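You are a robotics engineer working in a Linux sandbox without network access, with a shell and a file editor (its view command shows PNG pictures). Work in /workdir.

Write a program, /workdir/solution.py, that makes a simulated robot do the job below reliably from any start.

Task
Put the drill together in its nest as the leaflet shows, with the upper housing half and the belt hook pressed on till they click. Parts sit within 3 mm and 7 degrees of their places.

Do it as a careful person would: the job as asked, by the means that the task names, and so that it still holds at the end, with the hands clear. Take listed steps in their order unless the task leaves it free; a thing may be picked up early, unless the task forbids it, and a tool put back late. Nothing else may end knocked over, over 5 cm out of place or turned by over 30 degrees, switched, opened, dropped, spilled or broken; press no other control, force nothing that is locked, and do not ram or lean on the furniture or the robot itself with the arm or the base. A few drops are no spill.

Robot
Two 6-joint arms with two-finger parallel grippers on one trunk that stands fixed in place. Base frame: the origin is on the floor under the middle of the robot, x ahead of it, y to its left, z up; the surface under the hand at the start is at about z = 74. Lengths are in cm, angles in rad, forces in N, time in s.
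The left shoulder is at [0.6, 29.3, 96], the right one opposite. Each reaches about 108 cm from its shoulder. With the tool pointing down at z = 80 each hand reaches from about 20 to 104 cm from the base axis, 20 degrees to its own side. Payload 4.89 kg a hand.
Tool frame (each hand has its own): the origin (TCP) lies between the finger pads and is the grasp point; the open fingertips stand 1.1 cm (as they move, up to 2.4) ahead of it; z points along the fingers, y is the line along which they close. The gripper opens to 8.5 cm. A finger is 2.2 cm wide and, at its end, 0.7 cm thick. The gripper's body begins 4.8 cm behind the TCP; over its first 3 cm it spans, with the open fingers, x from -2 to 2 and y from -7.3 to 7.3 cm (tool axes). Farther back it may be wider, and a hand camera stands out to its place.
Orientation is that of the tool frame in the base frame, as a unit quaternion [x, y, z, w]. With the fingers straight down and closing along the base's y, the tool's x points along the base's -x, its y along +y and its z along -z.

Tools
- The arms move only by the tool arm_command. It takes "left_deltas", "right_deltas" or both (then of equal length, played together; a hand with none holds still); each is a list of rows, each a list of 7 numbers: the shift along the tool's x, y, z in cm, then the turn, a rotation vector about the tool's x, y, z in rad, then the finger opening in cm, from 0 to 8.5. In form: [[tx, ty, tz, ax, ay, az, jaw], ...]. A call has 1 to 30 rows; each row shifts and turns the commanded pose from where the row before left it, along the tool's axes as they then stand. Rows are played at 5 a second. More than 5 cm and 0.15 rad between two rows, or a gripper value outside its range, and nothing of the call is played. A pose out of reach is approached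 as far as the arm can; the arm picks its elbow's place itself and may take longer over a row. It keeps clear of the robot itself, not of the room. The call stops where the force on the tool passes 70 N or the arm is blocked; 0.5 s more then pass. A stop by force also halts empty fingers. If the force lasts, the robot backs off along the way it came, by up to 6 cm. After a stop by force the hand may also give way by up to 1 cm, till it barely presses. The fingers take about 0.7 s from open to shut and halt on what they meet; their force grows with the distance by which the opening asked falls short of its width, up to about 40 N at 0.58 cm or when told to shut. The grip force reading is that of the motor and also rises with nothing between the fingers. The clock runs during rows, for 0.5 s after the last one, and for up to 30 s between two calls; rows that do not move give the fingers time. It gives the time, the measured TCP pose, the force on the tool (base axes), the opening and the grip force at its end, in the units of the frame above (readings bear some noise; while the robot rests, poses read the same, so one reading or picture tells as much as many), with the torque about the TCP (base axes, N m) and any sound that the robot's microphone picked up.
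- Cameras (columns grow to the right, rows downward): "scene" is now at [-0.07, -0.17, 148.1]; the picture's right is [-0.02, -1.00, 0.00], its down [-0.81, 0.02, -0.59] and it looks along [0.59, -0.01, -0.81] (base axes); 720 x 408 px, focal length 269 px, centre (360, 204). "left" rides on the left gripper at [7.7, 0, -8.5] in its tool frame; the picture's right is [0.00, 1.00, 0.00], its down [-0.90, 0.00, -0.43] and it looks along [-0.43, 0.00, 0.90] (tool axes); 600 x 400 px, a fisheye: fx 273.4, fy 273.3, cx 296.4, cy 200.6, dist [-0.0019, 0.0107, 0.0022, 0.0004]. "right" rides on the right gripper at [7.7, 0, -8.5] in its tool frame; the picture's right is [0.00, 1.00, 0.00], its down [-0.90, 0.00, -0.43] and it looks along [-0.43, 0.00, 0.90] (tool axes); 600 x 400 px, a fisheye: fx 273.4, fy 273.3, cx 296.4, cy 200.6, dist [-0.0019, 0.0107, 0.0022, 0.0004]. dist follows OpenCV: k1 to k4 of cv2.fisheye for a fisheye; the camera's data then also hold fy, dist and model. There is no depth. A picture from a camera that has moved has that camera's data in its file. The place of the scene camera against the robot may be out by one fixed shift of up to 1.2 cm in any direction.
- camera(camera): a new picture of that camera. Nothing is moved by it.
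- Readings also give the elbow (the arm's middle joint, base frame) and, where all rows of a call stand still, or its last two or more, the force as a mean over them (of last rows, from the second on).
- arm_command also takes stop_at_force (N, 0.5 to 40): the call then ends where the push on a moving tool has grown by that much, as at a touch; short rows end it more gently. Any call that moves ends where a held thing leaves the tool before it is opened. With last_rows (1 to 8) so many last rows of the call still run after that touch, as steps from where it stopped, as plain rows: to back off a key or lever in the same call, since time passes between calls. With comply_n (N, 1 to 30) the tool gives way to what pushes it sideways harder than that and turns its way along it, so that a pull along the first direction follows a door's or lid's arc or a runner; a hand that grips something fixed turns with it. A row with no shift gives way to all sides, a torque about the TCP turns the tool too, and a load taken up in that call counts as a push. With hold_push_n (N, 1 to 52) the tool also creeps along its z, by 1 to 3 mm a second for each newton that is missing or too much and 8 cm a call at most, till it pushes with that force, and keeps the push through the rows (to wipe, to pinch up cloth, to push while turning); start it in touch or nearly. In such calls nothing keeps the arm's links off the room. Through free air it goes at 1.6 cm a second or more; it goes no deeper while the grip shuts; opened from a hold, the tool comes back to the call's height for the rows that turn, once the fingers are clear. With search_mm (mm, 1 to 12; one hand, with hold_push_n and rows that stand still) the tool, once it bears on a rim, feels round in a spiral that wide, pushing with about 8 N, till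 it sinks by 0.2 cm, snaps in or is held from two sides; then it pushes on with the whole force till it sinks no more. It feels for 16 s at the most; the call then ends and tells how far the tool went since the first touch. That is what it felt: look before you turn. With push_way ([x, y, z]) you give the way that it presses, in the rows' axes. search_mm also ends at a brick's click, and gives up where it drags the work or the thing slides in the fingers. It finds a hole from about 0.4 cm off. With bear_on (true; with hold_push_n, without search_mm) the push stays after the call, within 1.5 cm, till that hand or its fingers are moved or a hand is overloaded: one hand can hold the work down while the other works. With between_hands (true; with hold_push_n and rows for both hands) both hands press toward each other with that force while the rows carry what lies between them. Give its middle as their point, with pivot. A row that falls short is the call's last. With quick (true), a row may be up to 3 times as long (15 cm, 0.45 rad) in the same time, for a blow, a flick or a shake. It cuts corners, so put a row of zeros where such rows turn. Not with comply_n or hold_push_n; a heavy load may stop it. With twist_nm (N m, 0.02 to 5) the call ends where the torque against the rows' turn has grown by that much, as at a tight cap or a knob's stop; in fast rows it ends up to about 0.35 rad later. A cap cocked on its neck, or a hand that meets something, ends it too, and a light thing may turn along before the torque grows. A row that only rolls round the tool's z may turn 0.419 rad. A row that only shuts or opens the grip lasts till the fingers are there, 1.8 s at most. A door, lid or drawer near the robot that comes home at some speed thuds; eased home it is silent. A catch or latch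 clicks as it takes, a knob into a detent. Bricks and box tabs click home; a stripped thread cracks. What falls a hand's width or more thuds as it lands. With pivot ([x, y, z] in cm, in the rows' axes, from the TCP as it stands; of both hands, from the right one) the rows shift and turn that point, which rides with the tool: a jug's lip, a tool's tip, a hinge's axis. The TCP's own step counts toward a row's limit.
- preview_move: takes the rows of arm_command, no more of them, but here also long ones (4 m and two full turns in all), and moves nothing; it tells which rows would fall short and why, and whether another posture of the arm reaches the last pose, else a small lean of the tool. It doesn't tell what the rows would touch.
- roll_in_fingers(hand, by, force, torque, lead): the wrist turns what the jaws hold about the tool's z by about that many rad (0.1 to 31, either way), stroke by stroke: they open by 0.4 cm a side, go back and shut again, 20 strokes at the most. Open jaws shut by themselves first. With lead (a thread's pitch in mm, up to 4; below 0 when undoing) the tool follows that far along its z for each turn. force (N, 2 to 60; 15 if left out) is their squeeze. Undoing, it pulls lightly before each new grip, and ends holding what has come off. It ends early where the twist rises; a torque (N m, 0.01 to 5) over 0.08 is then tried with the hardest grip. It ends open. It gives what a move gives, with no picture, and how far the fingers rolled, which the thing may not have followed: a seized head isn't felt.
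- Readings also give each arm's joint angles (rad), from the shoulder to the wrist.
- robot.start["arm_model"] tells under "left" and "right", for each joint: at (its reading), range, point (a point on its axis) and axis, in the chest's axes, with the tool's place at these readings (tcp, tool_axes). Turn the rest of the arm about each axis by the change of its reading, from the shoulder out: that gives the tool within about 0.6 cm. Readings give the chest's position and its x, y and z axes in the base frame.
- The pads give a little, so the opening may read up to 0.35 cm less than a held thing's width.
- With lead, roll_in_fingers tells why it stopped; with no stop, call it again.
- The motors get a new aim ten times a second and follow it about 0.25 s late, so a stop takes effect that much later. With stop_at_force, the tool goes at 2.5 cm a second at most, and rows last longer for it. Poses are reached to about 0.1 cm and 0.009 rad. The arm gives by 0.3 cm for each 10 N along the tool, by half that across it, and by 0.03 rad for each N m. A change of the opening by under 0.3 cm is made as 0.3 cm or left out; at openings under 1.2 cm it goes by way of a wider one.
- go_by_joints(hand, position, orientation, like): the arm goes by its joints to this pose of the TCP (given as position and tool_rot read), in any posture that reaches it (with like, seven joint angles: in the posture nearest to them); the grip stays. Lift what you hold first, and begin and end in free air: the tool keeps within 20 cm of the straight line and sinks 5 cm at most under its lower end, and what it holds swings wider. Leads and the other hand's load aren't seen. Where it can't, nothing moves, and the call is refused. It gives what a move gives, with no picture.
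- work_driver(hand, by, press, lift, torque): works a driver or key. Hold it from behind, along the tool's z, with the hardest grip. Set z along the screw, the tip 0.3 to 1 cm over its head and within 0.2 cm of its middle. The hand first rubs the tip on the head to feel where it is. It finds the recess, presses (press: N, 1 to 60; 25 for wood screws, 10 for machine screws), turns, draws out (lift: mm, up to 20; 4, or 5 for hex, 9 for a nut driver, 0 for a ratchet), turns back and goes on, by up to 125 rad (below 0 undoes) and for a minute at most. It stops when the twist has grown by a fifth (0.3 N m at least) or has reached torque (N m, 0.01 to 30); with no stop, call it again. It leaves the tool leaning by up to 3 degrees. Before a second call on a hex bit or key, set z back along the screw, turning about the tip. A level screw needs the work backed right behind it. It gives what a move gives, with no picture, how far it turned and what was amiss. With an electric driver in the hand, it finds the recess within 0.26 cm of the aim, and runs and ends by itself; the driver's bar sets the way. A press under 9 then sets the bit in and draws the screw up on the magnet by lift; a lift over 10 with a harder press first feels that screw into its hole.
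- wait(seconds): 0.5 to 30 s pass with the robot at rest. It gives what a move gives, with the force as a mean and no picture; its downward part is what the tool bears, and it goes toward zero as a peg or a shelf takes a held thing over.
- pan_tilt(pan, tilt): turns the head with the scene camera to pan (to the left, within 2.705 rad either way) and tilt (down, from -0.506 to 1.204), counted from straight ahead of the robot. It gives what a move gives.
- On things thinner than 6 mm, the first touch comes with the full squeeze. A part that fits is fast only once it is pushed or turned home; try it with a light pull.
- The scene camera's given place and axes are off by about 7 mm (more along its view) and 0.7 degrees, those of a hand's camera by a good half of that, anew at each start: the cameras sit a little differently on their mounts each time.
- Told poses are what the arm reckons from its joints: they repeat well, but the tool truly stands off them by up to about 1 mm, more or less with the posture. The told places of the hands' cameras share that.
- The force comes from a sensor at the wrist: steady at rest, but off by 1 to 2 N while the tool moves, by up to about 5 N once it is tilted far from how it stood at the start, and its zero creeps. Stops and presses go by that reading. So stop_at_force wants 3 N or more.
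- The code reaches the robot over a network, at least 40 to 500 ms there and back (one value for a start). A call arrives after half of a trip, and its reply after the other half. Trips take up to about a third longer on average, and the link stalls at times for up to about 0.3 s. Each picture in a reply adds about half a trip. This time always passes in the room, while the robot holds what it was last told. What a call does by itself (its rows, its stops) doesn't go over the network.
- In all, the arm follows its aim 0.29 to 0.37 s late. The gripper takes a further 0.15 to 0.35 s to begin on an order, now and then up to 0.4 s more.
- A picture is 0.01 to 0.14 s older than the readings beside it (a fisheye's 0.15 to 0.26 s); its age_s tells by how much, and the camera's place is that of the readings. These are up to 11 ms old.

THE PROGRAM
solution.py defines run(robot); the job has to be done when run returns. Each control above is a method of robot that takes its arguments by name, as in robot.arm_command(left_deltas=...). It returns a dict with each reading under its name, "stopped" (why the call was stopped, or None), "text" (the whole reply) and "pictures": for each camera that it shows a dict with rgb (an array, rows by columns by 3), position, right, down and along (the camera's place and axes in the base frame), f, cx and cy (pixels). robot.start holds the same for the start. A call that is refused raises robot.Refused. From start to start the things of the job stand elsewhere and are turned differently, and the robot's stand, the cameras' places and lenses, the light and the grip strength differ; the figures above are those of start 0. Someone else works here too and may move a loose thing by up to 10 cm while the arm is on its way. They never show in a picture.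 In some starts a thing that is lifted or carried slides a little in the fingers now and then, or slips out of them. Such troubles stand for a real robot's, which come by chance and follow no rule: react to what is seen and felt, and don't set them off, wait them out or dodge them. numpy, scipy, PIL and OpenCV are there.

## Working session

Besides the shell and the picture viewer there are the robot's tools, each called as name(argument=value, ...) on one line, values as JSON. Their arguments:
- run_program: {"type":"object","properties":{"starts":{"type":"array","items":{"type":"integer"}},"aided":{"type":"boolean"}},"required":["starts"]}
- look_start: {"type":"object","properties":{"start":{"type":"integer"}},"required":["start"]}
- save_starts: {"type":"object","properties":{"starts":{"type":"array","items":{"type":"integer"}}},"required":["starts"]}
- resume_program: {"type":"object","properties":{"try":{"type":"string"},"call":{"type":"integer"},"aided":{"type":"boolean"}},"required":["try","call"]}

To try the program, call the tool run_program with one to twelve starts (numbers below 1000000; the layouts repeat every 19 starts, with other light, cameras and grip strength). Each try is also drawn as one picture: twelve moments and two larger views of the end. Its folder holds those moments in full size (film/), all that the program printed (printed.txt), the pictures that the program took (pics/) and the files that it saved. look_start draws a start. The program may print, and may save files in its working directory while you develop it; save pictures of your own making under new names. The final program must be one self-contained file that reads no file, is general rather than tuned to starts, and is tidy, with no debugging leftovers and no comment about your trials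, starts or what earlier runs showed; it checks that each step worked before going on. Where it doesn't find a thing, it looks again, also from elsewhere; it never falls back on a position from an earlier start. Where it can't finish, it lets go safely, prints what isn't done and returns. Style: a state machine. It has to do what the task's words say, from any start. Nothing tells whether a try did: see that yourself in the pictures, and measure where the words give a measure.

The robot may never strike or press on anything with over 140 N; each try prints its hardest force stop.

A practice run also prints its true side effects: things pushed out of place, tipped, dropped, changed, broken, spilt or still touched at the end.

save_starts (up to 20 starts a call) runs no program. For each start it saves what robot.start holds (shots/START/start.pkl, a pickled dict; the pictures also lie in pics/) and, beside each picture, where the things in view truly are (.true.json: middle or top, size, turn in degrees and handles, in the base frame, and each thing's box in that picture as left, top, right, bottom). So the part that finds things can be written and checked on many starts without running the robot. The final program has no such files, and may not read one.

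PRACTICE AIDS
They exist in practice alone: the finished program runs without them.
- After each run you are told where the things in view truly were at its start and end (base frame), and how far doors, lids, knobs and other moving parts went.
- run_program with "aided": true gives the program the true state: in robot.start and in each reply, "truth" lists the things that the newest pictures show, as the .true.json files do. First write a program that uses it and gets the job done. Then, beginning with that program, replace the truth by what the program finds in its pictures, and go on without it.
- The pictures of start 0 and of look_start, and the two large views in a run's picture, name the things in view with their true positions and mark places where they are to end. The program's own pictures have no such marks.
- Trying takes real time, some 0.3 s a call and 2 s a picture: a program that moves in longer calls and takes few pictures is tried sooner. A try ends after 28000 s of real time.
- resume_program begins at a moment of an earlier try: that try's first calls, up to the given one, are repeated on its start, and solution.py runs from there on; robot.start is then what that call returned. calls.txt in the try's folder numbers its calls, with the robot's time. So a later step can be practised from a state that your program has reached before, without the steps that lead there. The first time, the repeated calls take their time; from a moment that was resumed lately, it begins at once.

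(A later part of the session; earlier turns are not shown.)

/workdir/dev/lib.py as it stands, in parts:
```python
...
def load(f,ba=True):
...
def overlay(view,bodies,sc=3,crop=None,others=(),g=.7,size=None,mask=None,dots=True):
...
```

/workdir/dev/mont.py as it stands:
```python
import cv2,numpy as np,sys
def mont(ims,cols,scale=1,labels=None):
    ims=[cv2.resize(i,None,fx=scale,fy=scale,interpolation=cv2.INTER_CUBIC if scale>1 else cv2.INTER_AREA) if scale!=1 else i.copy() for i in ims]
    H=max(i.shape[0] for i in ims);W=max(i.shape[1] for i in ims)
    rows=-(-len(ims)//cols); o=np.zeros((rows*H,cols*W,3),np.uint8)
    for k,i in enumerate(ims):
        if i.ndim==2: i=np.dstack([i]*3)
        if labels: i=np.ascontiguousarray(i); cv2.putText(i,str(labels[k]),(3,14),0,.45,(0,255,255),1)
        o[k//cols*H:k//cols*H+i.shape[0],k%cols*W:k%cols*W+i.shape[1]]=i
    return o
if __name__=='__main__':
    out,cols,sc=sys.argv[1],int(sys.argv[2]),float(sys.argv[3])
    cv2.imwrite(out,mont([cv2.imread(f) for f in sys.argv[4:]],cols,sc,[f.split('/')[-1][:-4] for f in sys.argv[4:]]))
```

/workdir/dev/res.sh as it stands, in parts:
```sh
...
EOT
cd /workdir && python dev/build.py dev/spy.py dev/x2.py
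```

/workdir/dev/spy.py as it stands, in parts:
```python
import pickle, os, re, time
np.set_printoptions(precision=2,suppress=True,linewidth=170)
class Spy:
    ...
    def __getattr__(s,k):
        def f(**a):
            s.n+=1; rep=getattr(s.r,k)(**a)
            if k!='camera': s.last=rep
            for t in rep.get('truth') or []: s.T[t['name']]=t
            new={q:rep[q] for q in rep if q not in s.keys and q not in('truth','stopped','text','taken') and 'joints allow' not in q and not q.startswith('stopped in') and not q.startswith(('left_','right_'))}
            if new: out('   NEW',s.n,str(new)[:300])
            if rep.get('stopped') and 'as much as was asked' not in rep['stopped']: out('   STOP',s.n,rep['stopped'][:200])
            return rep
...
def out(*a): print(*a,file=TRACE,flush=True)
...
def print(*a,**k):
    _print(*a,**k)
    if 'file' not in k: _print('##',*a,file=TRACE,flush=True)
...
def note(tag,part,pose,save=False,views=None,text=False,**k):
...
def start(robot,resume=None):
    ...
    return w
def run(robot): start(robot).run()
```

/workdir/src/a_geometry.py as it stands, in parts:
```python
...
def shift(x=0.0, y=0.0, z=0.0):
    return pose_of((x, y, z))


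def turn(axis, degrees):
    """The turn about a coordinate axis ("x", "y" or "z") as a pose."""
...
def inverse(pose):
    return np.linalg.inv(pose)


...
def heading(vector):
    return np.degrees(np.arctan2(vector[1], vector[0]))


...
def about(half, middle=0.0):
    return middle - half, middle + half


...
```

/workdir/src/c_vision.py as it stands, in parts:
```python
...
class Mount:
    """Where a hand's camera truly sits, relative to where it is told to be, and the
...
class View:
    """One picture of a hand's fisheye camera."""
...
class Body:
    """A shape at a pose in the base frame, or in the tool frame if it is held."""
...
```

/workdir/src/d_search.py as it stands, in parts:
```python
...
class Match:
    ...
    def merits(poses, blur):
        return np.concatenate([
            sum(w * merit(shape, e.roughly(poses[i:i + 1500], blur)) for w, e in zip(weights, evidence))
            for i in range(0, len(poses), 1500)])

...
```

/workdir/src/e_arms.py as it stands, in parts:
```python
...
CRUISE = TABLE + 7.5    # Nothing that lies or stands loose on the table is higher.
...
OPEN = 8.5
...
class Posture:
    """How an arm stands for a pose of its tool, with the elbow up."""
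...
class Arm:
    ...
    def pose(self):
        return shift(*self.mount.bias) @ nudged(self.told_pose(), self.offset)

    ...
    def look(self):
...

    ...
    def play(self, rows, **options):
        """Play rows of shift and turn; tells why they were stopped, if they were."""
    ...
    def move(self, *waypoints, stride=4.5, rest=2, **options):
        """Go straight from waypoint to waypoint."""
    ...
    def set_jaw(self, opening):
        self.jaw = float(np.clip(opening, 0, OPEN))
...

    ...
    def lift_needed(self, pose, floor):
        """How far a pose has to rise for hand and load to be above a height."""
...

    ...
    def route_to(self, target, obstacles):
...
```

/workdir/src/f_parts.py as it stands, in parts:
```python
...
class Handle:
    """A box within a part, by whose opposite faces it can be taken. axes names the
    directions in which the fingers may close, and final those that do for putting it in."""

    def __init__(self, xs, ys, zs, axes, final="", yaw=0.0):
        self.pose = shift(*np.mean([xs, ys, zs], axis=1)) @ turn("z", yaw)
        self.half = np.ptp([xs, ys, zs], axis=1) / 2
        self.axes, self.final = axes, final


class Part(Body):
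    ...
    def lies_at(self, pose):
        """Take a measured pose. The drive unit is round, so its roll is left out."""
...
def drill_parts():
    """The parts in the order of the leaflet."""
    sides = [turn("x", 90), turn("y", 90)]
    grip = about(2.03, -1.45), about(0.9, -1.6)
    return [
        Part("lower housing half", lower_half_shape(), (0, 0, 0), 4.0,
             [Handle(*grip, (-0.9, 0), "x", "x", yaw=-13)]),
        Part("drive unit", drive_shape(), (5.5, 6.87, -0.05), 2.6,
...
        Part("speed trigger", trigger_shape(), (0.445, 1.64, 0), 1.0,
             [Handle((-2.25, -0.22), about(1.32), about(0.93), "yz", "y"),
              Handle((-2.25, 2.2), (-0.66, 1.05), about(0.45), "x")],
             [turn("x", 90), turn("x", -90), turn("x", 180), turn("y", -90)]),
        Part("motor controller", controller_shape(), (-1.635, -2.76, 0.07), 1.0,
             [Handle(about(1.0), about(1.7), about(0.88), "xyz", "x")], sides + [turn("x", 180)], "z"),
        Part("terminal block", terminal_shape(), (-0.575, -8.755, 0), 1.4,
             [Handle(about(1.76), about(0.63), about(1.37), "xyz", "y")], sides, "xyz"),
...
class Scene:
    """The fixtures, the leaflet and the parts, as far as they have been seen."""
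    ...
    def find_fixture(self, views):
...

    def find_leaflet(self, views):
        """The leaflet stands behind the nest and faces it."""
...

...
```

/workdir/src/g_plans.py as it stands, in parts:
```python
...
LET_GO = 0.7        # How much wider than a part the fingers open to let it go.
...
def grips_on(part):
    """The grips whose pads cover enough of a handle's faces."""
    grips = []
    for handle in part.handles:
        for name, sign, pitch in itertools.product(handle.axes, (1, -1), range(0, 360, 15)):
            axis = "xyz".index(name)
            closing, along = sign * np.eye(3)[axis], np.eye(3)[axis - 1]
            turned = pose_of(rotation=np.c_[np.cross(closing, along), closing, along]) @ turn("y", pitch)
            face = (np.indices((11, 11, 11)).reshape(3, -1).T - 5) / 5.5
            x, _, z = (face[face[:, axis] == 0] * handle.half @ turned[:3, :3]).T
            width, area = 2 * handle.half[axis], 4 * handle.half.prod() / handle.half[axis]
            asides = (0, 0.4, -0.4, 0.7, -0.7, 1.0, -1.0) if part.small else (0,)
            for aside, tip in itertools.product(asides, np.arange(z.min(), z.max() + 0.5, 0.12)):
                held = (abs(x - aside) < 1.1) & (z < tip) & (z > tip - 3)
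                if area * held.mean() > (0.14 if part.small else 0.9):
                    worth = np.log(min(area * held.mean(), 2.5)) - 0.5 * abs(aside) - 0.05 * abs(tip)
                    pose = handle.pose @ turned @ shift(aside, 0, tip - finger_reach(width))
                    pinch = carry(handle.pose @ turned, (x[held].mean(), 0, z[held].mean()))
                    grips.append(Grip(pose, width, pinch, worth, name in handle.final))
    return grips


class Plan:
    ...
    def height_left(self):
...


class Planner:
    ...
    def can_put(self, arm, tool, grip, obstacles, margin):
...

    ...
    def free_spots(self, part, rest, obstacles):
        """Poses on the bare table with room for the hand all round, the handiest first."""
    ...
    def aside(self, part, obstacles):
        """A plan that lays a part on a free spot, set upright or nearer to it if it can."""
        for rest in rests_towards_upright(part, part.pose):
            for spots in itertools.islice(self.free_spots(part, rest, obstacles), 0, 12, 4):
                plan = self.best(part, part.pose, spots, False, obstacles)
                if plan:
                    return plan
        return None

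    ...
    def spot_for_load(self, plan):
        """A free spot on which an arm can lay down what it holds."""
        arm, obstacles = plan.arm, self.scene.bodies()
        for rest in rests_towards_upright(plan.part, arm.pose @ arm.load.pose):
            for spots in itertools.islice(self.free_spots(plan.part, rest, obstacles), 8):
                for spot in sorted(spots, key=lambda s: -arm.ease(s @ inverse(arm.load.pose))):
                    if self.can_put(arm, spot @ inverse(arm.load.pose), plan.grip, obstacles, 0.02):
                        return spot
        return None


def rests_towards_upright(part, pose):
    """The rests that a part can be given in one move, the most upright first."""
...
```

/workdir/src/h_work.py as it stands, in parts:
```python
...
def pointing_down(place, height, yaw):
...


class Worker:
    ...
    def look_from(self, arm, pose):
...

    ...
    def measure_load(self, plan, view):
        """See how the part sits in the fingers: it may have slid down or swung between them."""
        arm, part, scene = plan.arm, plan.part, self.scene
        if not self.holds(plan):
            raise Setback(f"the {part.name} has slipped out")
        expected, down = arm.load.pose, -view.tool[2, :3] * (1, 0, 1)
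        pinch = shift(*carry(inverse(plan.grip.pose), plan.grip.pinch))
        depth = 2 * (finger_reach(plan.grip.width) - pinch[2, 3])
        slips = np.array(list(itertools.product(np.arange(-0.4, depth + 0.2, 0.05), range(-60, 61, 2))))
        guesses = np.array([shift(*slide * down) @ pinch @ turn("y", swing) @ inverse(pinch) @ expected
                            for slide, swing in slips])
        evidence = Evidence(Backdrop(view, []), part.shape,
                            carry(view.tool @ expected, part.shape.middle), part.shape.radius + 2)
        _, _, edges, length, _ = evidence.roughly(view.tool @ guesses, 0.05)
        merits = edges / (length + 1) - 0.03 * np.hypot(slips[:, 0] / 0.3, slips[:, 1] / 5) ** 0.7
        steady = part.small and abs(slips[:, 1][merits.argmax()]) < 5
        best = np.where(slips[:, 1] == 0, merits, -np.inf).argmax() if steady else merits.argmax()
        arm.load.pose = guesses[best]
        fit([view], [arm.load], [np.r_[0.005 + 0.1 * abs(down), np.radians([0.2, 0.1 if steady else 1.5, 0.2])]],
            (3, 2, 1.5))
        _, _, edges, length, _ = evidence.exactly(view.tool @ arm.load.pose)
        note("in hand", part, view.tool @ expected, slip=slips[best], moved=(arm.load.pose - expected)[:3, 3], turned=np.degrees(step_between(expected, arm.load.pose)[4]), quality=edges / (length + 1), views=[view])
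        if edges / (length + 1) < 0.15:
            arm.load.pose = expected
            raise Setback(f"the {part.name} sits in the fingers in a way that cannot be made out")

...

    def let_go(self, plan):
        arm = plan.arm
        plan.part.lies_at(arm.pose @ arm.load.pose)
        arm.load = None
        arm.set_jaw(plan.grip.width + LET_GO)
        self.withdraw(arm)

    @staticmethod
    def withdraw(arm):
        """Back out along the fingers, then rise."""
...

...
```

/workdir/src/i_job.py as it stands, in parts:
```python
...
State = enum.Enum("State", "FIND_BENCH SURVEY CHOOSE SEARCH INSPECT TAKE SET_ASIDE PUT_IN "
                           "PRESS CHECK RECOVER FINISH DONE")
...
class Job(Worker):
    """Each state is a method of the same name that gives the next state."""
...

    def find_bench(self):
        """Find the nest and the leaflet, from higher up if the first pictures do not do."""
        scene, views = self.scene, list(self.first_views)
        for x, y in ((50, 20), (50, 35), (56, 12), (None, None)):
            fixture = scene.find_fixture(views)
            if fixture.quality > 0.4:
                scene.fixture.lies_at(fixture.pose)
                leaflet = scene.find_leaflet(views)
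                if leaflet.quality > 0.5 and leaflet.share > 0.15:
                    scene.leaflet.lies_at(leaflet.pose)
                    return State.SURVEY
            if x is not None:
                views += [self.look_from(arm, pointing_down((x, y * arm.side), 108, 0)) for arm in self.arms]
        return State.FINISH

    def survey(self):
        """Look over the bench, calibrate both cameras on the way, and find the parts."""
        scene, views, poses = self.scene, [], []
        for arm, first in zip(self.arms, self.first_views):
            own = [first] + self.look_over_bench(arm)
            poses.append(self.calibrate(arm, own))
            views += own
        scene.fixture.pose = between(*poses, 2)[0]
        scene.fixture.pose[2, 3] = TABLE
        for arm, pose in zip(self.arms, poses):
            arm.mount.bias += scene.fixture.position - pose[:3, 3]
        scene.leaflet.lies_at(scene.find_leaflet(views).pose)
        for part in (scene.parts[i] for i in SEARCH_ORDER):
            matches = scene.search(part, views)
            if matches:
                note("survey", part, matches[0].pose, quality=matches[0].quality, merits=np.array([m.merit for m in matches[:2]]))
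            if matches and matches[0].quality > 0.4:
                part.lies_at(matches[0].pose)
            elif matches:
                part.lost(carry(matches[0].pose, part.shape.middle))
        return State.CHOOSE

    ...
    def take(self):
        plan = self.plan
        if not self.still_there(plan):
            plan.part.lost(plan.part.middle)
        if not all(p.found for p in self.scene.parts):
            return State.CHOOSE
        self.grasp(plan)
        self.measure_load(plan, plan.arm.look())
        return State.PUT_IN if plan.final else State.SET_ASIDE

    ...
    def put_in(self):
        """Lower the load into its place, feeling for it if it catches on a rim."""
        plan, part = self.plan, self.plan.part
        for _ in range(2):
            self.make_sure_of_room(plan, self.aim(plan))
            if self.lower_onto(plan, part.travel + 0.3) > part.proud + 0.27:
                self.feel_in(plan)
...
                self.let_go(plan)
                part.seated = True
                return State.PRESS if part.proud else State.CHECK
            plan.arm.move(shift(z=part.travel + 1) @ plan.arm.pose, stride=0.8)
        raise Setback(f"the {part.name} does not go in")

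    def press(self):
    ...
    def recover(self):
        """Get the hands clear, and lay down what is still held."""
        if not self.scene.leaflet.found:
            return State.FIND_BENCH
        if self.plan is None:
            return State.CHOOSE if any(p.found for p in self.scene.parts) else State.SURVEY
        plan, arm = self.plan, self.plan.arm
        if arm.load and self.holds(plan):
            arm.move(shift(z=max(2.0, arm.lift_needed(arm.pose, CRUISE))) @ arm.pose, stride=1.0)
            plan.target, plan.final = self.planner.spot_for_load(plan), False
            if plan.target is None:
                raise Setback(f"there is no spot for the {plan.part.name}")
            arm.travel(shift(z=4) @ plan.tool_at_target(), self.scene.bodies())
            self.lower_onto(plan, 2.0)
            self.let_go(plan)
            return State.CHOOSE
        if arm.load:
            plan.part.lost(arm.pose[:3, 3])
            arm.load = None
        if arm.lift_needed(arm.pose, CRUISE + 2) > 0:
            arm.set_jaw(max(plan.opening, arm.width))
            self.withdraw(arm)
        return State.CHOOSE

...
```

```bash
cd /workdir && python - <<'EOF'
p='src/h_work.py'; s=open(p).read()
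s=s.replace('''        steady = part.small and abs(slips[:, 1][merits.argmax()]) < 5
        best = np.where(slips[:, 1] == 0, merits, -np.inf).argmax() if steady else merits.argmax()
''','''        best = np.argmax(merits - 0.2 * part.small * (slips[:, 1] != 0))
        steady = part.small and slips[best, 1] == 0
''')
s=s.replace('''    def let_go(self, plan):
        arm = plan.arm
        plan.part.lies_at(arm.pose @ arm.load.pose)
        arm.load = None
        arm.set_jaw(plan.grip.width + LET_GO)
        self.withdraw(arm)
''','''    def let_go(self, plan):
        arm = plan.arm
        plan.part.lies_at(arm.pose @ arm.load.pose)
        arm.load = None
        arm.set_jaw(plan.grip.width + LET_GO)
        self.withdraw(arm)
        arm.set_jaw(OPEN)
''')
open(p,'w').write(s)

p='src/i_job.py'; s=open(p).read()
s=s.replace('''        self.measure_load(plan, plan.arm.look())
''','''        if not plan.part.small:
            self.measure_load(plan, plan.arm.look())
''')
s=s.replace('''            if plan.height_left() < part.proud + 0.27:
                self.let_go(plan)
                part.seated = True
                return State.PRESS if part.proud else State.CHECK
''','''            if plan.height_left() < part.proud + 0.27:
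                if part.proud:
                    return State.PRESS
                self.let_go(plan)
                part.seated = True
                return State.CHECK
''')
s=s.replace('''            arm.move(shift(z=max(2.0, arm.lift_needed(arm.pose, CRUISE))) @ arm.pose, stride=1.0)
''','''            arm.move(shift(z=arm.lift_needed(arm.pose, CRUISE + 1.5)) @ arm.pose, stride=1.0)
''')
open(p,'w').write(s)

p='src/g_plans.py'; s=open(p).read()
s=s.replace('''                    if self.can_put(arm, spot @ inverse(arm.load.pose), plan.grip, obstacles, 0.02):
                        return spot''','''                    tool = spot @ inverse(arm.load.pose)
                    if (self.can_put(arm, tool, plan.grip, obstacles, 0.02)
                            and arm.route_to(shift(z=4) @ tool, obstacles)):
                        return spot''')
open(p,'w').write(s)

p='dev/spy.py'; s=open(p).read()
s=s.replace("s.n+=1; rep=getattr(s.r,k)(**a)","s.n+=1; dt=time.process_time()-CPU[0]; fr=sys._getframe(1); names=[]\n            while fr: names.append(fr.f_code.co_name); fr=fr.f_back\n            key=names[names.index('run')-1] if 'run' in names[1:] else '?'; PROF[key]=PROF.get(key,0)+np.array([dt,0,1,k=='camera']); t0=time.time()\n            rep=getattr(s.r,k)(**a); CPU[0]=time.process_time(); PROF[key][1]+=time.time()-t0")
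s=s.replace("import pickle, os, re, time","import pickle, os, re, time, sys\nCPU=[0]; PROF={}")
s=s.replace("def run(robot): start(robot).run()","""_report=Job.report
def report(w):
    _report(w); out('PROF',' '.join(f'{k}={v.round().astype(int).tolist()}' for k,v in PROF.items()))
Job.report=report
def run(robot): start(robot).run()""")
open(p,'w').write(s)
EOF
cat > dev/x3.py <<'EOF'
def run(robot):
    w=start(robot); globals()['MOST_SETBACKS']=4; globals()['MOST_TRIES']=5
    def press():
        plan=w.plan; arm=plan.arm; part=plan.part
        note('prepress',part,None,save=True)
        for f in (8,16,24,34):
            arm.play([np.zeros(6)]*10,hold_push_n=f,push_way=[float(v) for v in -arm.pose[2,:3]])
            note('press',part,None,f=f,left=plan.height_left(),force=arm.force,text=True)
        w.let_go(plan); part.seated=True
        return State.CHECK
    w.press=press
    w.run()
EOF
python dev/build.py dev/spy.py dev/x3.py; cat dev/tplan.py; cat dev/t2.py; python dev/t2.py | cut -c1-260
```

```text
from lib import *
import time
S=Scene(); O={**pickle.load(open('v/close0.pkl','rb')),**pickle.load(open('v/close1.pkl','rb'))}
R={f'{h}_grip_width':8.5 for h in('left','right')}; A=[Arm(None,h,R) for h in('left','right')]; P=Planner(S,A)
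def show(pl):
    a,b=pl.part.pose@pl.grip.pose,pl.target@pl.grip.pose; l=lambda t:round(np.degrees(np.arccos(-t[2,2].clip(-1,1))))
    return f"{pl.arm.name[0]}{'>' if pl.final else '~'}w{pl.grip.width:.1f}+{pl.opening-pl.grip.width:.1f},{l(a)}/{l(b)},{pl.grip.worth:.1f}"
for r in [RUNS[int(i)] for i in sys.argv[1].split(',')]:
    t0=time.time(); V=load(r); T=V[-1].truth; S.fixture.found=S.leaflet.found=True; S.fixture.pose=V[0].F.copy(); S.fixture.pose[2,3]=74
    t=T['leaflet']; S.leaflet.pose=shift(*t['centre'][:2],74)@turn('z',t['yaw'])
    for p in S.parts: p.lies_at(O[r,p.name][0]); p.seated=False
    s=r.split('start')[1]+': '
    for p in S.parts[1:]:
        if gap(p,P.keep_out()[0],1.5)<1.5:
            pl=P.aside(p,S.bodies(p)); s+=f"[{p.name.split()[-1]} {show(pl) if pl else 'FAIL'}] "
            if pl: p.lies_at(pl.target)
    for p in S.parts:
        s+=p.name.split()[-1][:4]+' '
        for k in range(3):
            pl=P.direct(p,p.pose,S.bodies(p)) or P.aside(p,S.bodies(p))
            if not pl: s+='FAIL '; break
            s+=show(pl)+' '; p.lies_at(pl.target)
            if pl.final: break
        p.pose=S.goal_of(p); p.seated=True
    print(s,round(time.time()-t0),flush=True)
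from lib import *
runs=sorted(glob.glob('/workdir/runs/01[012]_start*'),key=lambda r:int(r.split('start')[1]))
for r in runs:
    L=pickle.load(open(r+'/log.pkl','rb')); T={t['name']:t for t in L[-1]['truth']}
    b=T['reversing bar']['centre']; N=np.add(b[:2],(7.9,41.5))
    s=f"{r.split('start')[1]:>2} N({N[0]:.0f},{N[1]:.0f}) "
    for n,k in zip(['lower housing half','drive unit','speed trigger','motor controller','terminal block','lamp module','gear selector','upper housing half','belt hook','leaflet'],'L D T C Te La S U H Lf'.split()):
        t=T.get(n)
        if t is None: s+=k+'? '; continue
        c=t['centre']; s+=f"{k}({c[0]:.0f},{c[1]:.0f},{c[2]:.1f},{t['yaw']:.0f}"+(f",t{t['tilt']}" if t['tilt'] else '')+') '
    print(s)
 0 N(59,-7) L(59,13,76.3,-90) D(50,-16,77.2,-21,t12) T(63,-54,74.9,-33) C(43,-46,74.9,87) Te(45,-38,75.4,-113) La(65,-16,75.7,62) S(62,-35,74.9,-101) U(58,34,76.3,-169) H(44,23,74.7,-178) Lf(90,-16,87.3,-94) 
 1 N(79,8) L(79,28,76.3,-90) D(71,-3,77.3,-176,t3) T(85,-6,75.7,128) C(69,-12,75.5,-51) Te(81,-18,74.6,69,t90) La(82,9,75.7,35) S(77,-21,75.1,-6,t90) U(84,48,76.3,-119) H(59,17,74.7,10) Lf(111,3,87.3,-94) 
 2 N(59,8) L(59,28,76.3,-90) D(53,1,77.3,6,t3) T(41,-10,74.9,0) C(47,-30,75.2,-109,t12) Te(61,-17,74.6,-71,t90) La(65,-35,74.5,-94,t90) S(81,-23,74.9,10) U(65,54,76.3,141) H(48,48,74.7,113) Lf(82,5,87.3,-87) 
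 3 N(74,8) L(74,28,76.3,-90) D(71,-6,77.3,88,t3) T(55,-0,74.9,-175) C(54,-14,74.9,-100) Te(87,-9,75.4,-138) La(85,-18,75.5,64) S(64,-12,75.5,-174) U(71,53,76.3,-75) H(89,13,74.7,-20) Lf(104,9,87.3,-89) 
 4 N(79,-2) L(74,14,75.9,-88,t3) D(64,-11,76.7,154,t5) T(67,-31,75.1,128,t12) C(80,-5,75.7,105) Te(71,-52,75.4,-163) La(79,4,75.7,-37) S(88,-32,75.5,-162) U(92,41,76.3,5) H(88,25,74.7,88) Lf(105,-5,87.3,-87) 
 5 N(79,3) L(64,19,76.2,-177,t1) D(87,-28,77.6,-90,t1) T(60,-38,74.9,-16) C(88,-5,75.7,-127) Te(48,-18,75.4,-30) La(83,-44,74.9,34) S(76,-12,75.7,131) U(86,43,76.3,13) H(64,4,74.7,-61) Lf(107,-12,87.3,-87) 
 6 N(59,-17) L(59,3,76.3,-90) D(74,-66,76.5,-142,t149) T(46,-11,75.3,135,t20) C(48,-56,75.2,8,t25) Te(56,-24,76.2,-126) La(70,-18,75.7,88) S(61,-32,75.7,-40) U(52,29,76.3,176) H(74,-10,74.7,165) Lf(88,-14,87.3,-90) 
 7 N(69,8) L(64,19,76.3,-86,t8) D(77,-23,77.6,-90,t1) T(72,0,75.7,38) C(69,7,75.7,-22) Te(55,-40,74.6,-27,t90) La(64,8,75.7,-54) S(49,-17,74.9,-160) U(67,54,76.3,-84) H(59,32,74.7,155) Lf(98,15,87.3,-93) 
 8 N(74,8) L(74,28,76.3,-90) D(91,-23,76.5,0,t1) T(52,-3,74.9,59) C(58,-2,74.9,-13) Te(88,-11,75.4,-103) La(95,-18,74.9,136) S(68,-17,75.5,-176) U(63,52,76.3,-151) H(59,7,74.7,59) Lf(101,19,87.3,-87) 
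 9 N(64,8) L(63,25,76.2,-93,t1) D(67,-9,76.5,170,t71) T(71,-24,75.5,50) C(47,9,74.9,-169) Te(44,-24,75.4,-168) La(62,7,75.7,-171) S(45,3,74.5,-2,t130) U(74,42,76.3,-95) H(43,31,74.7,-92) Lf(90,-2,87.3,-95) 
10 N(74,3) L(79,17,76.4,130,t2) D(59,-7,76.6,-15,t4) T(83,-23,75.5,12) C(77,-6,75.7,-80) Te(46,-36,75.4,-94) La(90,-2,74.9,114) S(91,-25,74.9,96) U(60,40,76.3,-63) H(76,36,74.7,131) Lf(106,-8,87.3,-94) 
11 N(74,3) L(65,13,76.1,-64,t5) D(72,-26,77.0,-8,t11) T(60,-14,74.9,100) C(70,-1,75.7,10) Te(57,-27,75.4,130) La(58,-8,74.9,-148) S(86,-6,75.7,41) U(74,37,76.3,-89) H(76,48,74.7,-64) Lf(105,-4,87.3,-94) 
12 N(69,3) L(56,16,75.9,-60,t3) D(47,-14,76.5,88,t86) T(63,-49,74.9,-35) C(68,-2,75.7,59) Te(78,-26,76.0,-51) La(57,-35,74.7,83,t90) S(87,-13,74.5,-36,t130) U(59,40,76.3,90) H(73,29,74.7,11) Lf(95,11,87.3,-83) 
13 N(64,-2) L(64,18,76.3,-90) D(64,-15,77.3,-36,t16) T(79,2,75.3,-84,t90) C(52,-12,75.4,99,t18) Te(60,-46,76.0,-82) La(68,-3,75.7,-124) S(41,-37,74.9,177) U(49,38,76.3,138) H(43,11,74.7,143) Lf(94,-11,87.3,-97) 
14 N(59,8) L(63,28,75.9,-88,t3) D(62,-7,77.2,14,t6) T(61,8,75.7,155) C(47,-2,75.4,-117,t16) Te(37,-15,75.4,60) La(58,-32,75.5,60) S(44,-23,74.9,32) U(52,48,76.3,-91) H(41,30,74.7,96) Lf(91,14,87.3,-83) 
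15 N(59,3) L(62,17,75.9,90,t5) D(65,-16,76.9,32) T(50,-20,75.5,100) C(46,-4,75.0,-28,t90) Te(50,-45,74.6,139,t90) La(65,-2,75.7,35) S(68,-31,75.5,120) U(69,38,76.3,-99) H(48,28,74.7,152) Lf(89,1,87.3,-86) 
16 N(69,3) L(51,29,75.9,23,t3) D(52,-4,76.6,156) T(72,-24,75.3,9,t11) C(54,-34,74.9,169) Te(74,-3,76.2,168) La(70,1,75.7,116) S(59,-46,74.9,-141) U(77,45,76.3,102) H(56,10,74.7,159) Lf(97,-0,87.3,-87) 
17 N(64,8) L(45,20,75.9,132,t3) D(47,-21,76.5,-105,t3) T(67,-42,74.9,58) C(79,14,74.9,-139) Te(59,-37,76.0,-176) La(77,-37,74.9,-162) S(52,1,74.5,82,t90) U(73,44,76.3,60) H(50,42,74.7,-170) Lf(97,5,87.3,-87) 
18 N(64,-2) L(54,13,76.1,-109,t6) D(62,-52,76.5,-168,t14) T(66,-24,75.1,-176,t5) C(80,-42,74.9,-168) Te(46,-36,75.4,-140) La(47,1,74.9,51) S(58,-20,75.5,37) U(64,42,76.3,45) H(70,10,74.7,-22) Lf(94,-2,87.3,-86) 
```

```bash
cd /workdir && sed -i 's/gap(p,P.keep_out()\[0\],1.5)<1.5/gap(p,P.room_for_drill(),1.0)<1.0/' dev/tplan.py && export OMP_NUM_THREADS=1 OPENBLAS_NUM_THREADS=1 && (nohup python dev/tplan.py 0,1,2,3,4,5,6,7,8,9,10,11,12,13,14,15,16,17,18 > v/plan.txt 2>&1 &)
```

```text
(no output)
```

run_program(starts=[30], aided=true)

```text
start 30: the program ran to its end; ended at 79 s after 19 calls; force stops 0; side effects: none; picture: runs/020_start30/film.png
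truly, at the start (base frame, cm): lower housing half middle [65.2, 13.2, 76.1], turned -64.0 degrees; drive unit middle [72.1, -26.4, 77.0], turned -8.0 degrees; speed trigger middle [59.7, -14.4, 74.9], turned 100.0 degrees; motor controller middle [70.4, -1.2, 75.7], turned 10.0 degrees; terminal block middle [57.1, -27.4, 75.4], turned 130.0 degrees; lamp module middle [58.1, -8.0, 74.9], turned -148.0 degrees; reversing bar middle [66.5, -38.5, 77.4], turned -90.0 degrees; upper housing half middle [74.1, 37.3, 76.3], turned -89.0 degrees; belt hook middle [75.5, 47.7, 74.7], turned -64.0 degrees
truly, at the end (base frame, cm): lower housing half middle [65.2, 13.2, 76.1], turned -64.0 degrees; drive unit middle [72.1, -26.4, 77.0], turned -8.0 degrees; speed trigger middle [59.7, -14.4, 74.9], turned 100.0 degrees; motor controller middle [70.4, -1.2, 75.7], turned 10.0 degrees; terminal block middle [57.1, -27.4, 75.4], turned 130.0 degrees; lamp module middle [58.1, -8.0, 74.9], turned -148.0 degrees; gear selector middle [86.3, -6.1, 75.7], turned 41.0 degrees; reversing bar middle [66.5, -38.5, 77.4], turned -90.0 degrees; upper housing half middle [74.1, 37.3, 76.3], turned -89.0 degrees; belt hook middle [75.5, 47.7, 74.7], turned -64.0 degrees
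Not done: lower housing half, drive unit, speed trigger, motor controller, terminal block, lamp module, gear selector, reversing bar, upper housing half, belt hook.
```

```bash
cd /workdir; cat > dev/tr.sh <<'EOF'
#!/bin/bash
cut -c1-${2:-170} /workdir/runs/$1*/trace.txt | grep -v "^ *[0-9]* \(measure\|relook\|choose\|entry\|survey\|grasp\|base\)" | grep -v "STOP.*it sank" | grep -v "in hand.*slip=\[-\?0\.\(05\)\? *0\. *\]" | grep -v "^## .*: in place"
EOF
chmod +x dev/tr.sh; dev/tr.sh 020 420; cat v/plan.txt
```

```text
## Not done: lower housing half, drive unit, speed trigger, motor controller, terminal block, lamp module, gear selector, reversing bar, upper housing half, belt hook.
PROF find_bench=[21, 50, 18, 6] finish=[11, 8, 1, 0]
0: [module r~w1.4+0.8,0/0,0.1] half l>w4.1+1.6,0/0,0.5 unit l>w4.5+0.8,5/0,0.1 trig r>w2.6+1.6,1/0,0.5 cont r>w2.0+1.6,6/0,0.5 bloc r>w1.3+1.6,1/0,0.9 modu r>w1.4+1.6,0/0,-0.1 sele r>w2.4+1.6,1/0,-1.9 bar r>w1.0+1.6,2/0,-0.3 half l>w4.1+1.6,0/0,0.6 hook l>w1.7+1.6,1/0,0.5  11
1: [trigger r~w2.6+0.8,1/0,0.9] [module l~w1.1+1.6,1/0,0.8] half l>w4.1+1.6,0/0,0.5 unit l>w4.5+1.6,3/0,0.1 trig l>w2.6+1.6,0/0,0.5 cont l>w2.0+1.6,1/0,0.5 bloc r~w3.5+0.8,28/60,-0.2 r>w1.3+1.6,0/0,0.9 modu r>w1.4+1.6,0/0,-0.1 sele r~w2.4+1.6,58/30,-1.7 l>w2.4+1.6,15/15,-2.0 bar r>w1.0+1.6,16/15,-0.2 half l>w4.1+1.6,0/0,0.6 hook r>w1.7+1.6,1/0,0.5  11
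2: [unit FAIL] half l>w4.1+1.6,0/0,0.5 unit FAIL trig l>w2.6+1.6,1/0,0.5 cont r>w2.0+1.6,8/0,0.5 bloc l~w3.5+0.8,28/60,0.6 r>w1.3+1.6,0/0,0.9 modu r~w1.4+1.6,29/60,-0.6 r>w1.4+1.6,0/0,-0.1 sele r>w2.4+1.6,14/15,-2.0 bar r>w1.0+1.6,1/0,-0.3 half l>w4.1+1.6,0/0,0.5 hook l>w1.7+1.6,1/0,0.5  22
3: half l>w4.1+1.6,0/0,0.5 unit l>w4.5+1.6,3/0,0.1 trig l>w2.6+1.6,1/0,0.5 cont l>w2.0+1.6,1/0,0.5 bloc r>w1.3+1.6,1/0,0.9 modu r>w1.4+1.6,2/0,-0.1 sele l>w2.4+1.6,1/0,-1.9 bar r>w1.0+1.6,2/0,-0.3 half l>w4.1+1.6,0/0,0.5 hook l~w5.7+1.6,1/0,-1.3 r>w1.7+1.6,0/0,0.5  6
4: [controller r~w2.0+1.6,2/0,0.7] [module r~w1.1+1.6,2/0,0.8] half l>w4.1+1.6,3/0,0.5 unit r>w4.5+1.6,5/0,0.1 trig r>w2.6+1.6,12/0,0.5 cont r>w2.0+1.6,0/0,0.5 bloc r>w1.3+1.6,2/0,0.9 modu l>w1.4+1.6,0/0,-0.1 sele r>w2.4+1.6,16/15,-2.0 bar r>w1.0+1.6,1/0,-0.3 half l>w4.1+1.6,1/0,0.6 hook l>w1.7+1.6,1/0,0.5  9
5: [controller l~w2.0+0.8,36/30,-0.1] half l>w4.1+1.6,1/0,0.5 unit r~w4.5+1.6,0/3,0.3 l>w4.5+1.6,18/15,0.2 trig r>w2.6+1.6,1/0,0.5 cont l>w2.0+1.6,0/0,0.5 bloc l>w1.3+1.6,2/0,0.9 modu r>w1.4+1.6,1/0,-0.1 sele r>w2.4+1.6,15/15,-2.0 bar r>w1.0+1.6,17/15,-0.2 half l>w4.1+1.6,0/0,0.5 hook r>w1.7+1.6,1/0,0.5  11
6: [trigger r~w2.6+1.6,21/0,0.6] [block r~w3.5+1.6,1/0,0.9] [module r~w1.4+1.6,1/0,0.5] half l>w4.1+1.6,0/0,0.5 unit r>w4.5+1.6,3/0,0.1 trig l>w2.6+1.6,0/0,0.5 cont r>w2.0+1.6,19/0,0.5 bloc l>w1.3+1.6,0/0,0.9 modu r>w1.4+1.6,0/0,-0.1 sele r>w2.4+1.6,2/0,-1.9 bar r>w1.0+1.6,1/0,-0.3 half l>w4.1+1.6,0/0,0.5 hook r>w1.7+0.8,1/0,0.2  12
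7: [trigger l~w4.5+1.6,1/0,0.1] [controller l~w3.4+1.6,1/0,0.9] [module r~w1.1+1.6,1/0,0.8] half l>w4.1+1.6,8/0,0.5 unit r>w4.5+1.6,0/0,0.1 trig r>w2.6+1.6,0/0,0.5 cont l>w2.0+1.6,0/0,0.5 bloc r~w3.5+1.6,28/60,0.4 r>w1.3+1.6,0/0,0.9 modu l>w1.4+1.6,0/0,-0.1 sele l>w2.4+1.6,1/0,-1.9 bar r>w1.0+1.6,2/0,-0.3 half l>w4.1+1.6,0/0,0.5 hook l>w1.7+1.6,0/0,0.5  10
8: half l>w4.1+1.6,0/0,0.5 unit r>w4.5+1.6,1/0,0.1 trig l>w2.6+1.6,2/0,0.5 cont l>w2.0+1.6,1/0,0.5 bloc r>w1.3+1.6,2/0,0.9 modu r>w1.4+1.6,16/15,-0.7 sele l>w2.4+1.6,1/0,-1.9 bar r>w1.0+1.6,1/0,-0.3 half l>w4.1+1.6,0/0,0.5 hook r>w1.7+1.6,14/15,0.2  2
9: [module l~w1.1+1.6,2/0,0.8] half l>w4.1+1.6,1/0,0.5 unit r>w4.5+1.6,3/0,0.1 trig r>w2.6+1.6,2/0,0.5 cont l>w2.0+1.6,3/0,0.5 bloc r>w1.3+1.6,1/0,0.9 modu r>w1.4+1.6,0/0,-0.1 sele l>w2.4+1.6,18/30,-1.7 bar r>w1.0+1.6,2/0,-0.3 half l>w4.1+1.6,0/0,0.6 hook l>w1.7+1.6,0/0,0.5  5
10: [controller r~w2.0+1.6,1/0,0.9] half l>w4.1+1.6,2/0,0.5 unit l>w4.5+1.6,4/0,0.1 trig r>w2.6+0.8,1/0,0.5 cont l>w2.0+1.6,0/0,0.5 bloc r>w1.3+1.6,1/0,0.9 modu l>w1.4+1.6,16/15,-0.7 sele r~w2.4+1.6,2/0,-0.4 l>w2.4+1.6,0/0,-1.9 bar r>w1.0+1.6,1/0,-0.3 half l>w4.1+1.6,0/0,0.6 hook l>w1.7+1.6,1/0,0.5  6
11: [controller r~w3.4+1.6,1/0,0.9] [selector r~w0.9+1.6,2/0,-0.5] half l>w4.1+1.6,5/0,0.5 unit r>w4.5+1.6,3/0,0.1 trig r>w2.6+1.6,1/0,0.5 cont l>w2.0+1.6,0/0,0.5 bloc l>w1.3+1.6,1/0,0.9 modu r>w1.4+1.6,1/0,-0.1 sele l>w2.4+1.6,0/0,-1.9 bar r>w1.0+1.6,1/0,-0.3 half l>w4.1+1.6,0/0,0.5 hook l>w1.7+1.6,0/0,0.5  8
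12: [controller r~w3.4+1.6,9/15,0.9] half l>w4.1+1.6,3/0,0.5 unit r>w4.5+1.6,3/0,0.1 trig r>w2.6+1.6,1/0,0.5 cont l>w2.0+1.6,0/0,0.5 bloc r>w1.3+1.6,1/0,0.9 modu r~w1.1+1.6,43/45,-0.1 r>w1.4+1.6,0/0,-0.1 sele r>w2.4+1.6,19/30,-1.7 bar r>w1.0+1.6,3/0,-0.3 half l>w4.1+1.6,0/0,0.6 hook l>w1.7+1.6,1/0,0.2  8
13: [unit r~w4.5+1.6,3/3,0.3] [module l~w1.1+1.6,16/15,0.6] half l>w4.1+1.6,0/0,0.5 unit r>w4.5+1.6,3/0,0.1 trig l~w1.9+1.6,3/0,0.9 l~w4.5+1.6,30/60,-0.4 l>w2.6+1.6,0/0,0.5 cont r>w2.0+1.6,11/0,0.5 bloc r>w1.3+0.8,2/0,0.7 modu r>w1.4+1.6,0/0,-0.1 sele r>w2.4+1.6,1/0,-1.9 bar r>w1.0+1.6,2/0,-0.3 half l>w4.1+1.6,1/0,0.6 hook l>w1.7+1.6,0/0,0.5  16
14: [unit r~w4.5+1.6,6/3,0.3] [trigger l~w2.6+1.6,1/0,0.7] half l>w4.1+1.6,2/0,0.5 unit r>w4.5+1.6,3/0,0.1 trig l>w2.6+1.6,0/0,0.5 cont l>w2.0+1.6,14/0,0.5 bloc r>w1.3+1.6,1/0,0.9 modu r>w1.4+1.6,2/0,-0.1 sele r>w2.4+1.6,1/0,-1.9 bar r>w1.0+1.6,1/0,-0.3 half l>w4.1+1.6,0/0,0.5 hook l>w1.7+1.6,1/0,0.5  15
15: [unit FAIL] [module l~w1.1+1.6,1/0,-0.1] half r>w4.1+1.6,5/0,0.5 unit FAIL trig r>w2.6+1.6,1/0,0.5 cont l~w3.4+1.6,50/45,0.5 l>w2.0+1.6,0/0,0.5 bloc r~w3.5+1.6,28/60,-0.2 r>w1.3+1.6,0/0,0.9 modu r>w1.4+1.6,0/0,-0.1 sele r~w0.9+1.6,2/0,-0.5 l>w2.4+1.6,0/0,-1.9 bar r>w1.0+1.6,1/0,-0.3 half l>w4.1+1.6,0/0,0.5 hook l>w1.7+1.6,1/0,0.5  38
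16: [block l~w3.5+1.6,2/0,0.9] [module r~w1.1+1.6,2/0,0.6] half l>w4.1+1.6,3/0,0.5 unit r>w4.5+1.6,0/0,0.1 trig r>w2.6+1.6,11/0,0.5 cont r>w2.0+1.6,1/0,0.5 bloc r>w1.3+1.6,0/0,0.9 modu l>w1.4+1.6,0/0,-0.1 sele r>w2.4+1.6,2/0,-1.9 bar r>w1.0+1.6,1/0,-0.3 half l>w4.1+1.6,0/0,0.5 hook l>w1.7+0.8,0/0,-0.1  14
17: half l>w4.1+1.6,3/0,0.5 unit r>w4.5+1.6,3/0,0.1 trig r>w2.6+1.6,1/0,0.5 cont l>w2.0+1.6,5/0,0.5 bloc r>w1.3+1.6,0/0,0.6 modu r>w1.4+1.6,0/0,-0.1 sele l~w2.4+1.6,8/0,-0.9 r~w1.7+1.6,0/0,-0.6 r~w1.7+1.6,0/0,-0.6 bar r>w1.0+1.6,2/0,-0.3 half l>w4.1+1.6,0/0,0.5 hook l>w1.7+1.6,0/0,0.5  6
```

```bash
cd /workdir && cat >> dev/lib.py <<'EOF'
def pics(run,M=None):
    M=M or {'left':Mount(),'right':Mount()}; V=[]
    for f in sorted(glob.glob(f'/workdir/runs/{run}*/pics/*.json')):
        h=f[:-5].split('_')[-1]
        if h not in M: continue
        d=json.load(open(f)); d['rgb']=cv2.imread(f[:-5]+'.png')[...,::-1].copy(); V.append(View(d,M[h],8.5))
    return V
EOF
cat runs/020_start30/pics/000_left.json | cut -c1-600; cat > dev/t7.py <<'EOF'
exec(open('/workdir/dev/lib.py').read())
V=pics('020'); S=Scene(); print(len(V))
for n in (2,4,8):
    f=S.find_fixture(V[:n]); S.fixture.lies_at(f.pose); l=S.find_leaflet(V[:n]); print(n,f.pose[:3,3],heading(f.pose[:3,0]),f.quality,f.share,l.pose[:3,3],l.quality,l.share)
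cv2.imwrite('v/a.png',mont([overlay(v,[S.fixture,Body(S.leaflet.shape,l.pose)],sc=1.3) for v in V[:4]],2))
EOF
python dev/t7.py
```

```text
{"position": [45.52, 17.22, 109.67], "right": [0.0019, 1.0, -0.0003], "down": [0.9032, -0.0016, 0.4293], "along": [0.4293, -0.001, -0.9032], "f": 273.4, "cx": 296.4, "cy": 200.6, "fy": 273.3, "dist": [-0.0019, 0.0107, 0.0022, 0.0004], "model": "fisheye", "age_s": 0.202}
8
2 [74.3    2.257 74.382] -89.63002739229599 0.6068422461189821 0.8716809186027779 [104.48   -4.264  74.119] 1.166151796518436 0.06677716521908135
4 [73.988  2.371 74.456] -89.37015231186453 0.6082586056987926 0.8451179579062141 [104.528  -4.29   74.2  ] 1.1846475137856636 0.07471670282214855
8 [73.852  2.44  74.551] -89.46880215329026 0.6023542147942267 0.8676911700731663 [104.679  -4.34   74.086] 1.1419895410150542 0.10529938192658869
```

View /workdir/v/a.png

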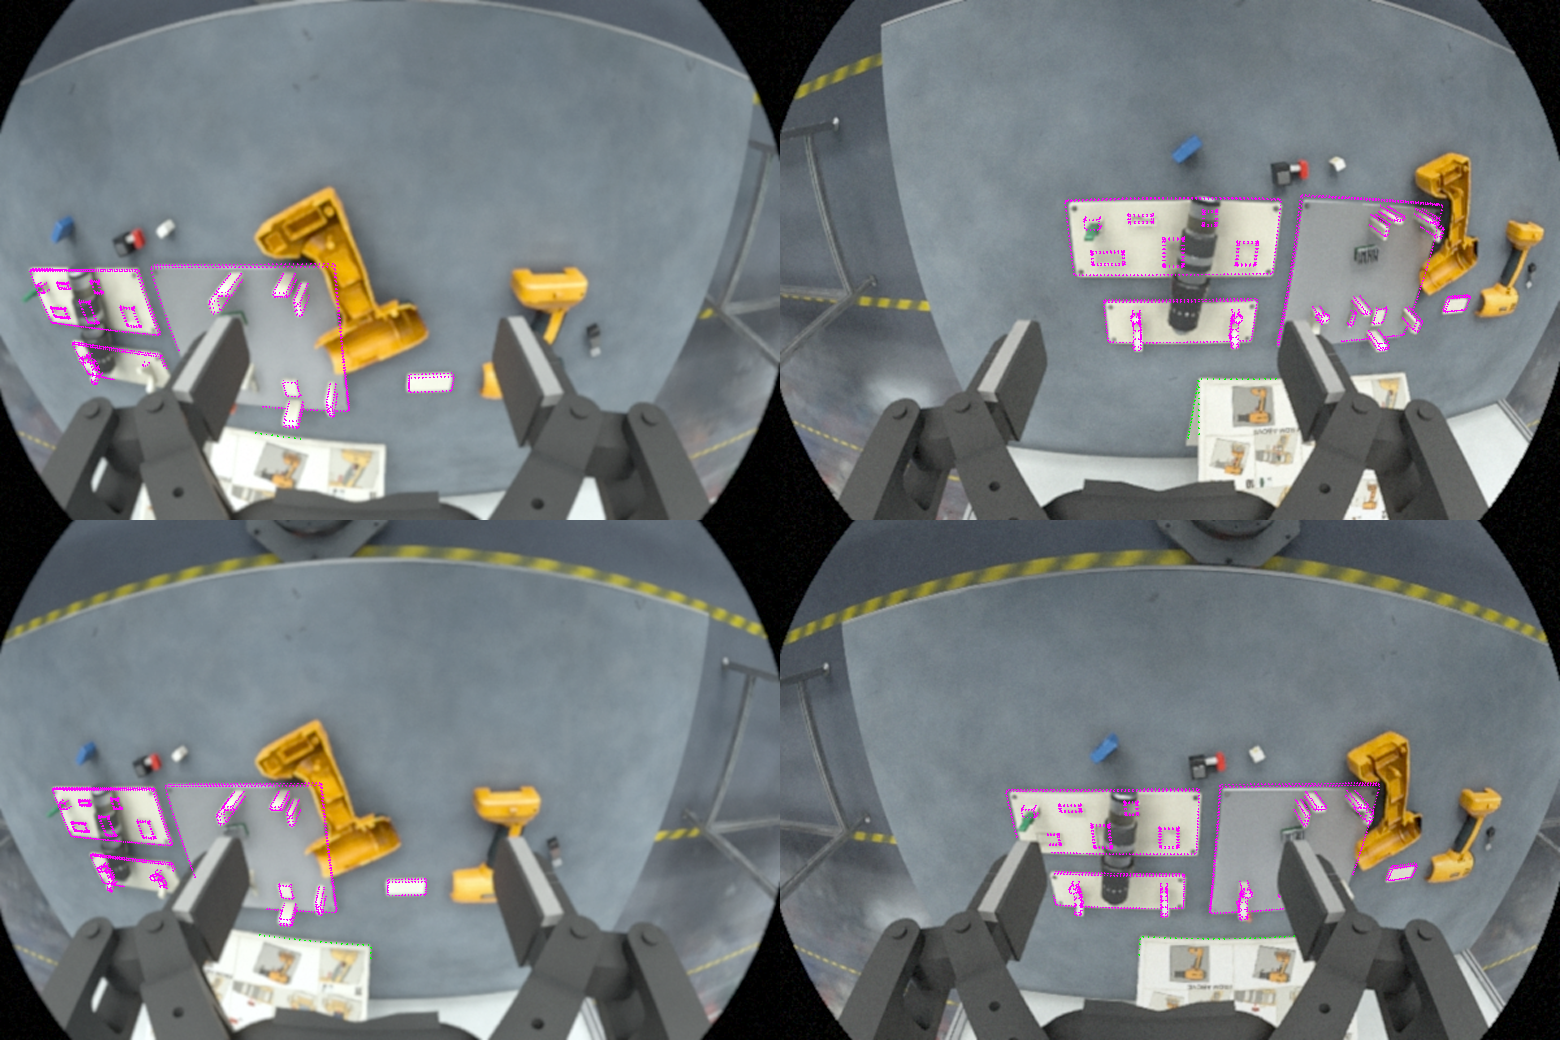

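```bash
cd /workdir && python - <<'EOF'
p='src/i_job.py'; s=open(p).read()
a=s.index('    def find_bench('); b=s.index('    def survey(')
s=s[:a]+'''    def find_bench(self):
        """Find the nest and the leaflet, with more pictures if the first ones do not do."""
        scene, views = self.scene, self.first_views
        for y in (20, 35, 12):
            fixture = scene.find_fixture(views)
            if fixture.quality > 0.35:
                scene.fixture.lies_at(fixture.pose)
                leaflet = scene.find_leaflet(views)
                if leaflet.quality > 0.5 and leaflet.share > 0.04:
                    scene.leaflet.lies_at(leaflet.pose)
                    return State.SURVEY
            outward = [pointing_down((58, y * arm.side), 110, 0) @ turn("y", -20) for arm in self.arms]
            views = views[-2:] + [self.look_from(arm, pose) for arm, pose in zip(self.arms, outward)]
        print("The nest and the leaflet are not to be seen.")
        return State.FINISH

'''+s[b:]
open(p,'w').write(s)

p='src/f_parts.py'; s=open(p).read()
s=s.replace('''    directions in which the fingers may close, and final those that do for putting it in."""

    def __init__(self, xs, ys, zs, axes, final="", yaw=0.0):''','''    directions in which the fingers may close, and final those that do for putting it in;
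    cost tells how poor a hold it gives."""

    def __init__(self, xs, ys, zs, axes, final="", yaw=0.0, cost=0.0):''')
s=s.replace("self.axes, self.final = axes, final","self.axes, self.final, self.cost = axes, final, cost")
s=s.replace('''             [Handle((-3.1, -0.9), about(2.25), (-0.6, 0.0), "y", "y")], drop=1.0),''','''             [Handle(about(1.1, x), about(radius), (-0.6, 0.0), "y", final, cost=0.9 * (abs(x) - 2))
              for x, radius, final in ((-2, 2.25, "y"), (-3, 2.25, "y"), (-4.2, 2.25, ""), (4.6, 2.1, ""))],
             drop=1.0),''')
open(p,'w').write(s)

p='src/g_plans.py'; s=open(p).read()
s=s.replace("- 0.5 * abs(aside) - 0.05 * abs(tip)","- 0.5 * abs(aside) - 0.05 * abs(tip) - handle.cost")
s=s.replace('''        for rest in rests_towards_upright(part, part.pose):
            for spots in itertools.islice(self.free_spots(part, rest, obstacles), 0, 12, 4):
                plan = self.best(part, part.pose, spots, False, obstacles)
''','''        for rest in rests_towards_upright(part, part.pose):
            twins = [t for t in part.twins if (rest @ t)[2, :3] @ part.pose[2, :3] > -0.25]
            twins = {tuple((rest @ t)[2, :3].round() + 0): t for t in twins}.values()
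            for spots in itertools.islice(self.free_spots(part, rest, obstacles), 0, 12, 4):
                plan = self.best(part, part.pose, [s @ t for s in spots for t in twins], False, obstacles)
''')
open(p,'w').write(s)
EOF
python - <<'EOF'
exec(open('/workdir/dev/lib.py').read())
p=pointing_down((58,20),110,0)@turn('y',-20); print(p[:3,2],Posture(1,p).possible,Posture(1,p).bend)
EOF
export OMP_NUM_THREADS=1 OPENBLAS_NUM_THREADS=1; (python dev/tplan.py 2,17 > v/p1.txt &  python dev/tplan.py 15,1 > v/p2.txt; wait); cat v/p1.txt v/p2.txt
```

```text
[ 0.342  0.    -0.94 ] True 104.0836233787251
2: [unit r~w4.2+1.6,3/3,-2.1] half l>w4.1+1.6,0/0,0.5 unit l>w4.5+1.6,3/0,0.1 trig l>w2.6+1.6,1/0,0.5 cont r>w2.0+1.6,8/0,0.5 bloc l~w3.5+0.8,28/60,0.6 r>w1.3+1.6,0/0,0.9 modu r~w1.4+1.6,29/60,-0.6 r>w1.4+1.6,0/0,-0.1 sele r>w2.4+1.6,14/15,-2.0 bar r>w1.0+1.6,1/0,-0.3 half l>w4.1+1.6,0/0,0.5 hook l>w1.7+1.6,1/0,0.5  16
17: half l>w4.1+1.6,3/0,0.5 unit r>w4.5+1.6,3/0,0.1 trig r>w2.6+1.6,1/0,0.5 cont l>w2.0+1.6,5/0,0.5 bloc r>w1.3+1.6,0/0,0.6 modu r>w1.4+1.6,0/0,-0.1 sele l~w2.4+1.6,8/0,-0.9 r~w1.7+1.6,0/0,-0.6 r~w1.7+1.6,0/0,-0.6 bar r>w1.0+1.6,2/0,-0.3 half l>w4.1+1.6,0/0,0.5 hook l>w1.7+1.6,0/0,0.5  8
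15: [unit r~w4.2+1.6,0/3,-2.1] [module l~w1.1+1.6,1/0,-0.1] half r>w4.1+1.6,5/0,0.5 unit l>w4.5+1.6,3/0,0.1 trig r>w2.6+1.6,1/0,0.5 cont l~w3.4+1.6,50/45,0.5 l>w2.0+1.6,0/0,0.5 bloc r~w3.5+1.6,47/45,0.1 r>w1.3+1.6,0/0,0.9 modu r>w1.4+1.6,0/0,-0.1 sele r~w0.9+1.6,2/0,-0.5 l>w2.4+1.6,0/0,-1.9 bar r>w1.0+1.6,1/0,-0.3 half l>w4.1+1.6,0/0,0.5 hook l>w1.7+1.6,1/0,0.5  29
1: [trigger r~w2.6+0.8,1/0,0.9] [module l~w1.1+1.6,1/0,0.8] half l>w4.1+1.6,0/0,0.5 unit l>w4.5+1.6,3/0,0.1 trig l>w2.6+1.6,0/0,0.5 cont l>w2.0+1.6,1/0,0.5 bloc r~w3.5+0.8,32/60,-0.2 r>w1.3+1.6,0/0,0.9 modu r>w1.4+1.6,0/0,-0.1 sele r~w2.4+1.6,58/30,-1.7 l>w2.4+1.6,15/15,-2.0 bar r>w1.0+1.6,16/15,-0.2 half l>w4.1+1.6,0/0,0.6 hook r>w1.7+1.6,1/0,0.5  13
```

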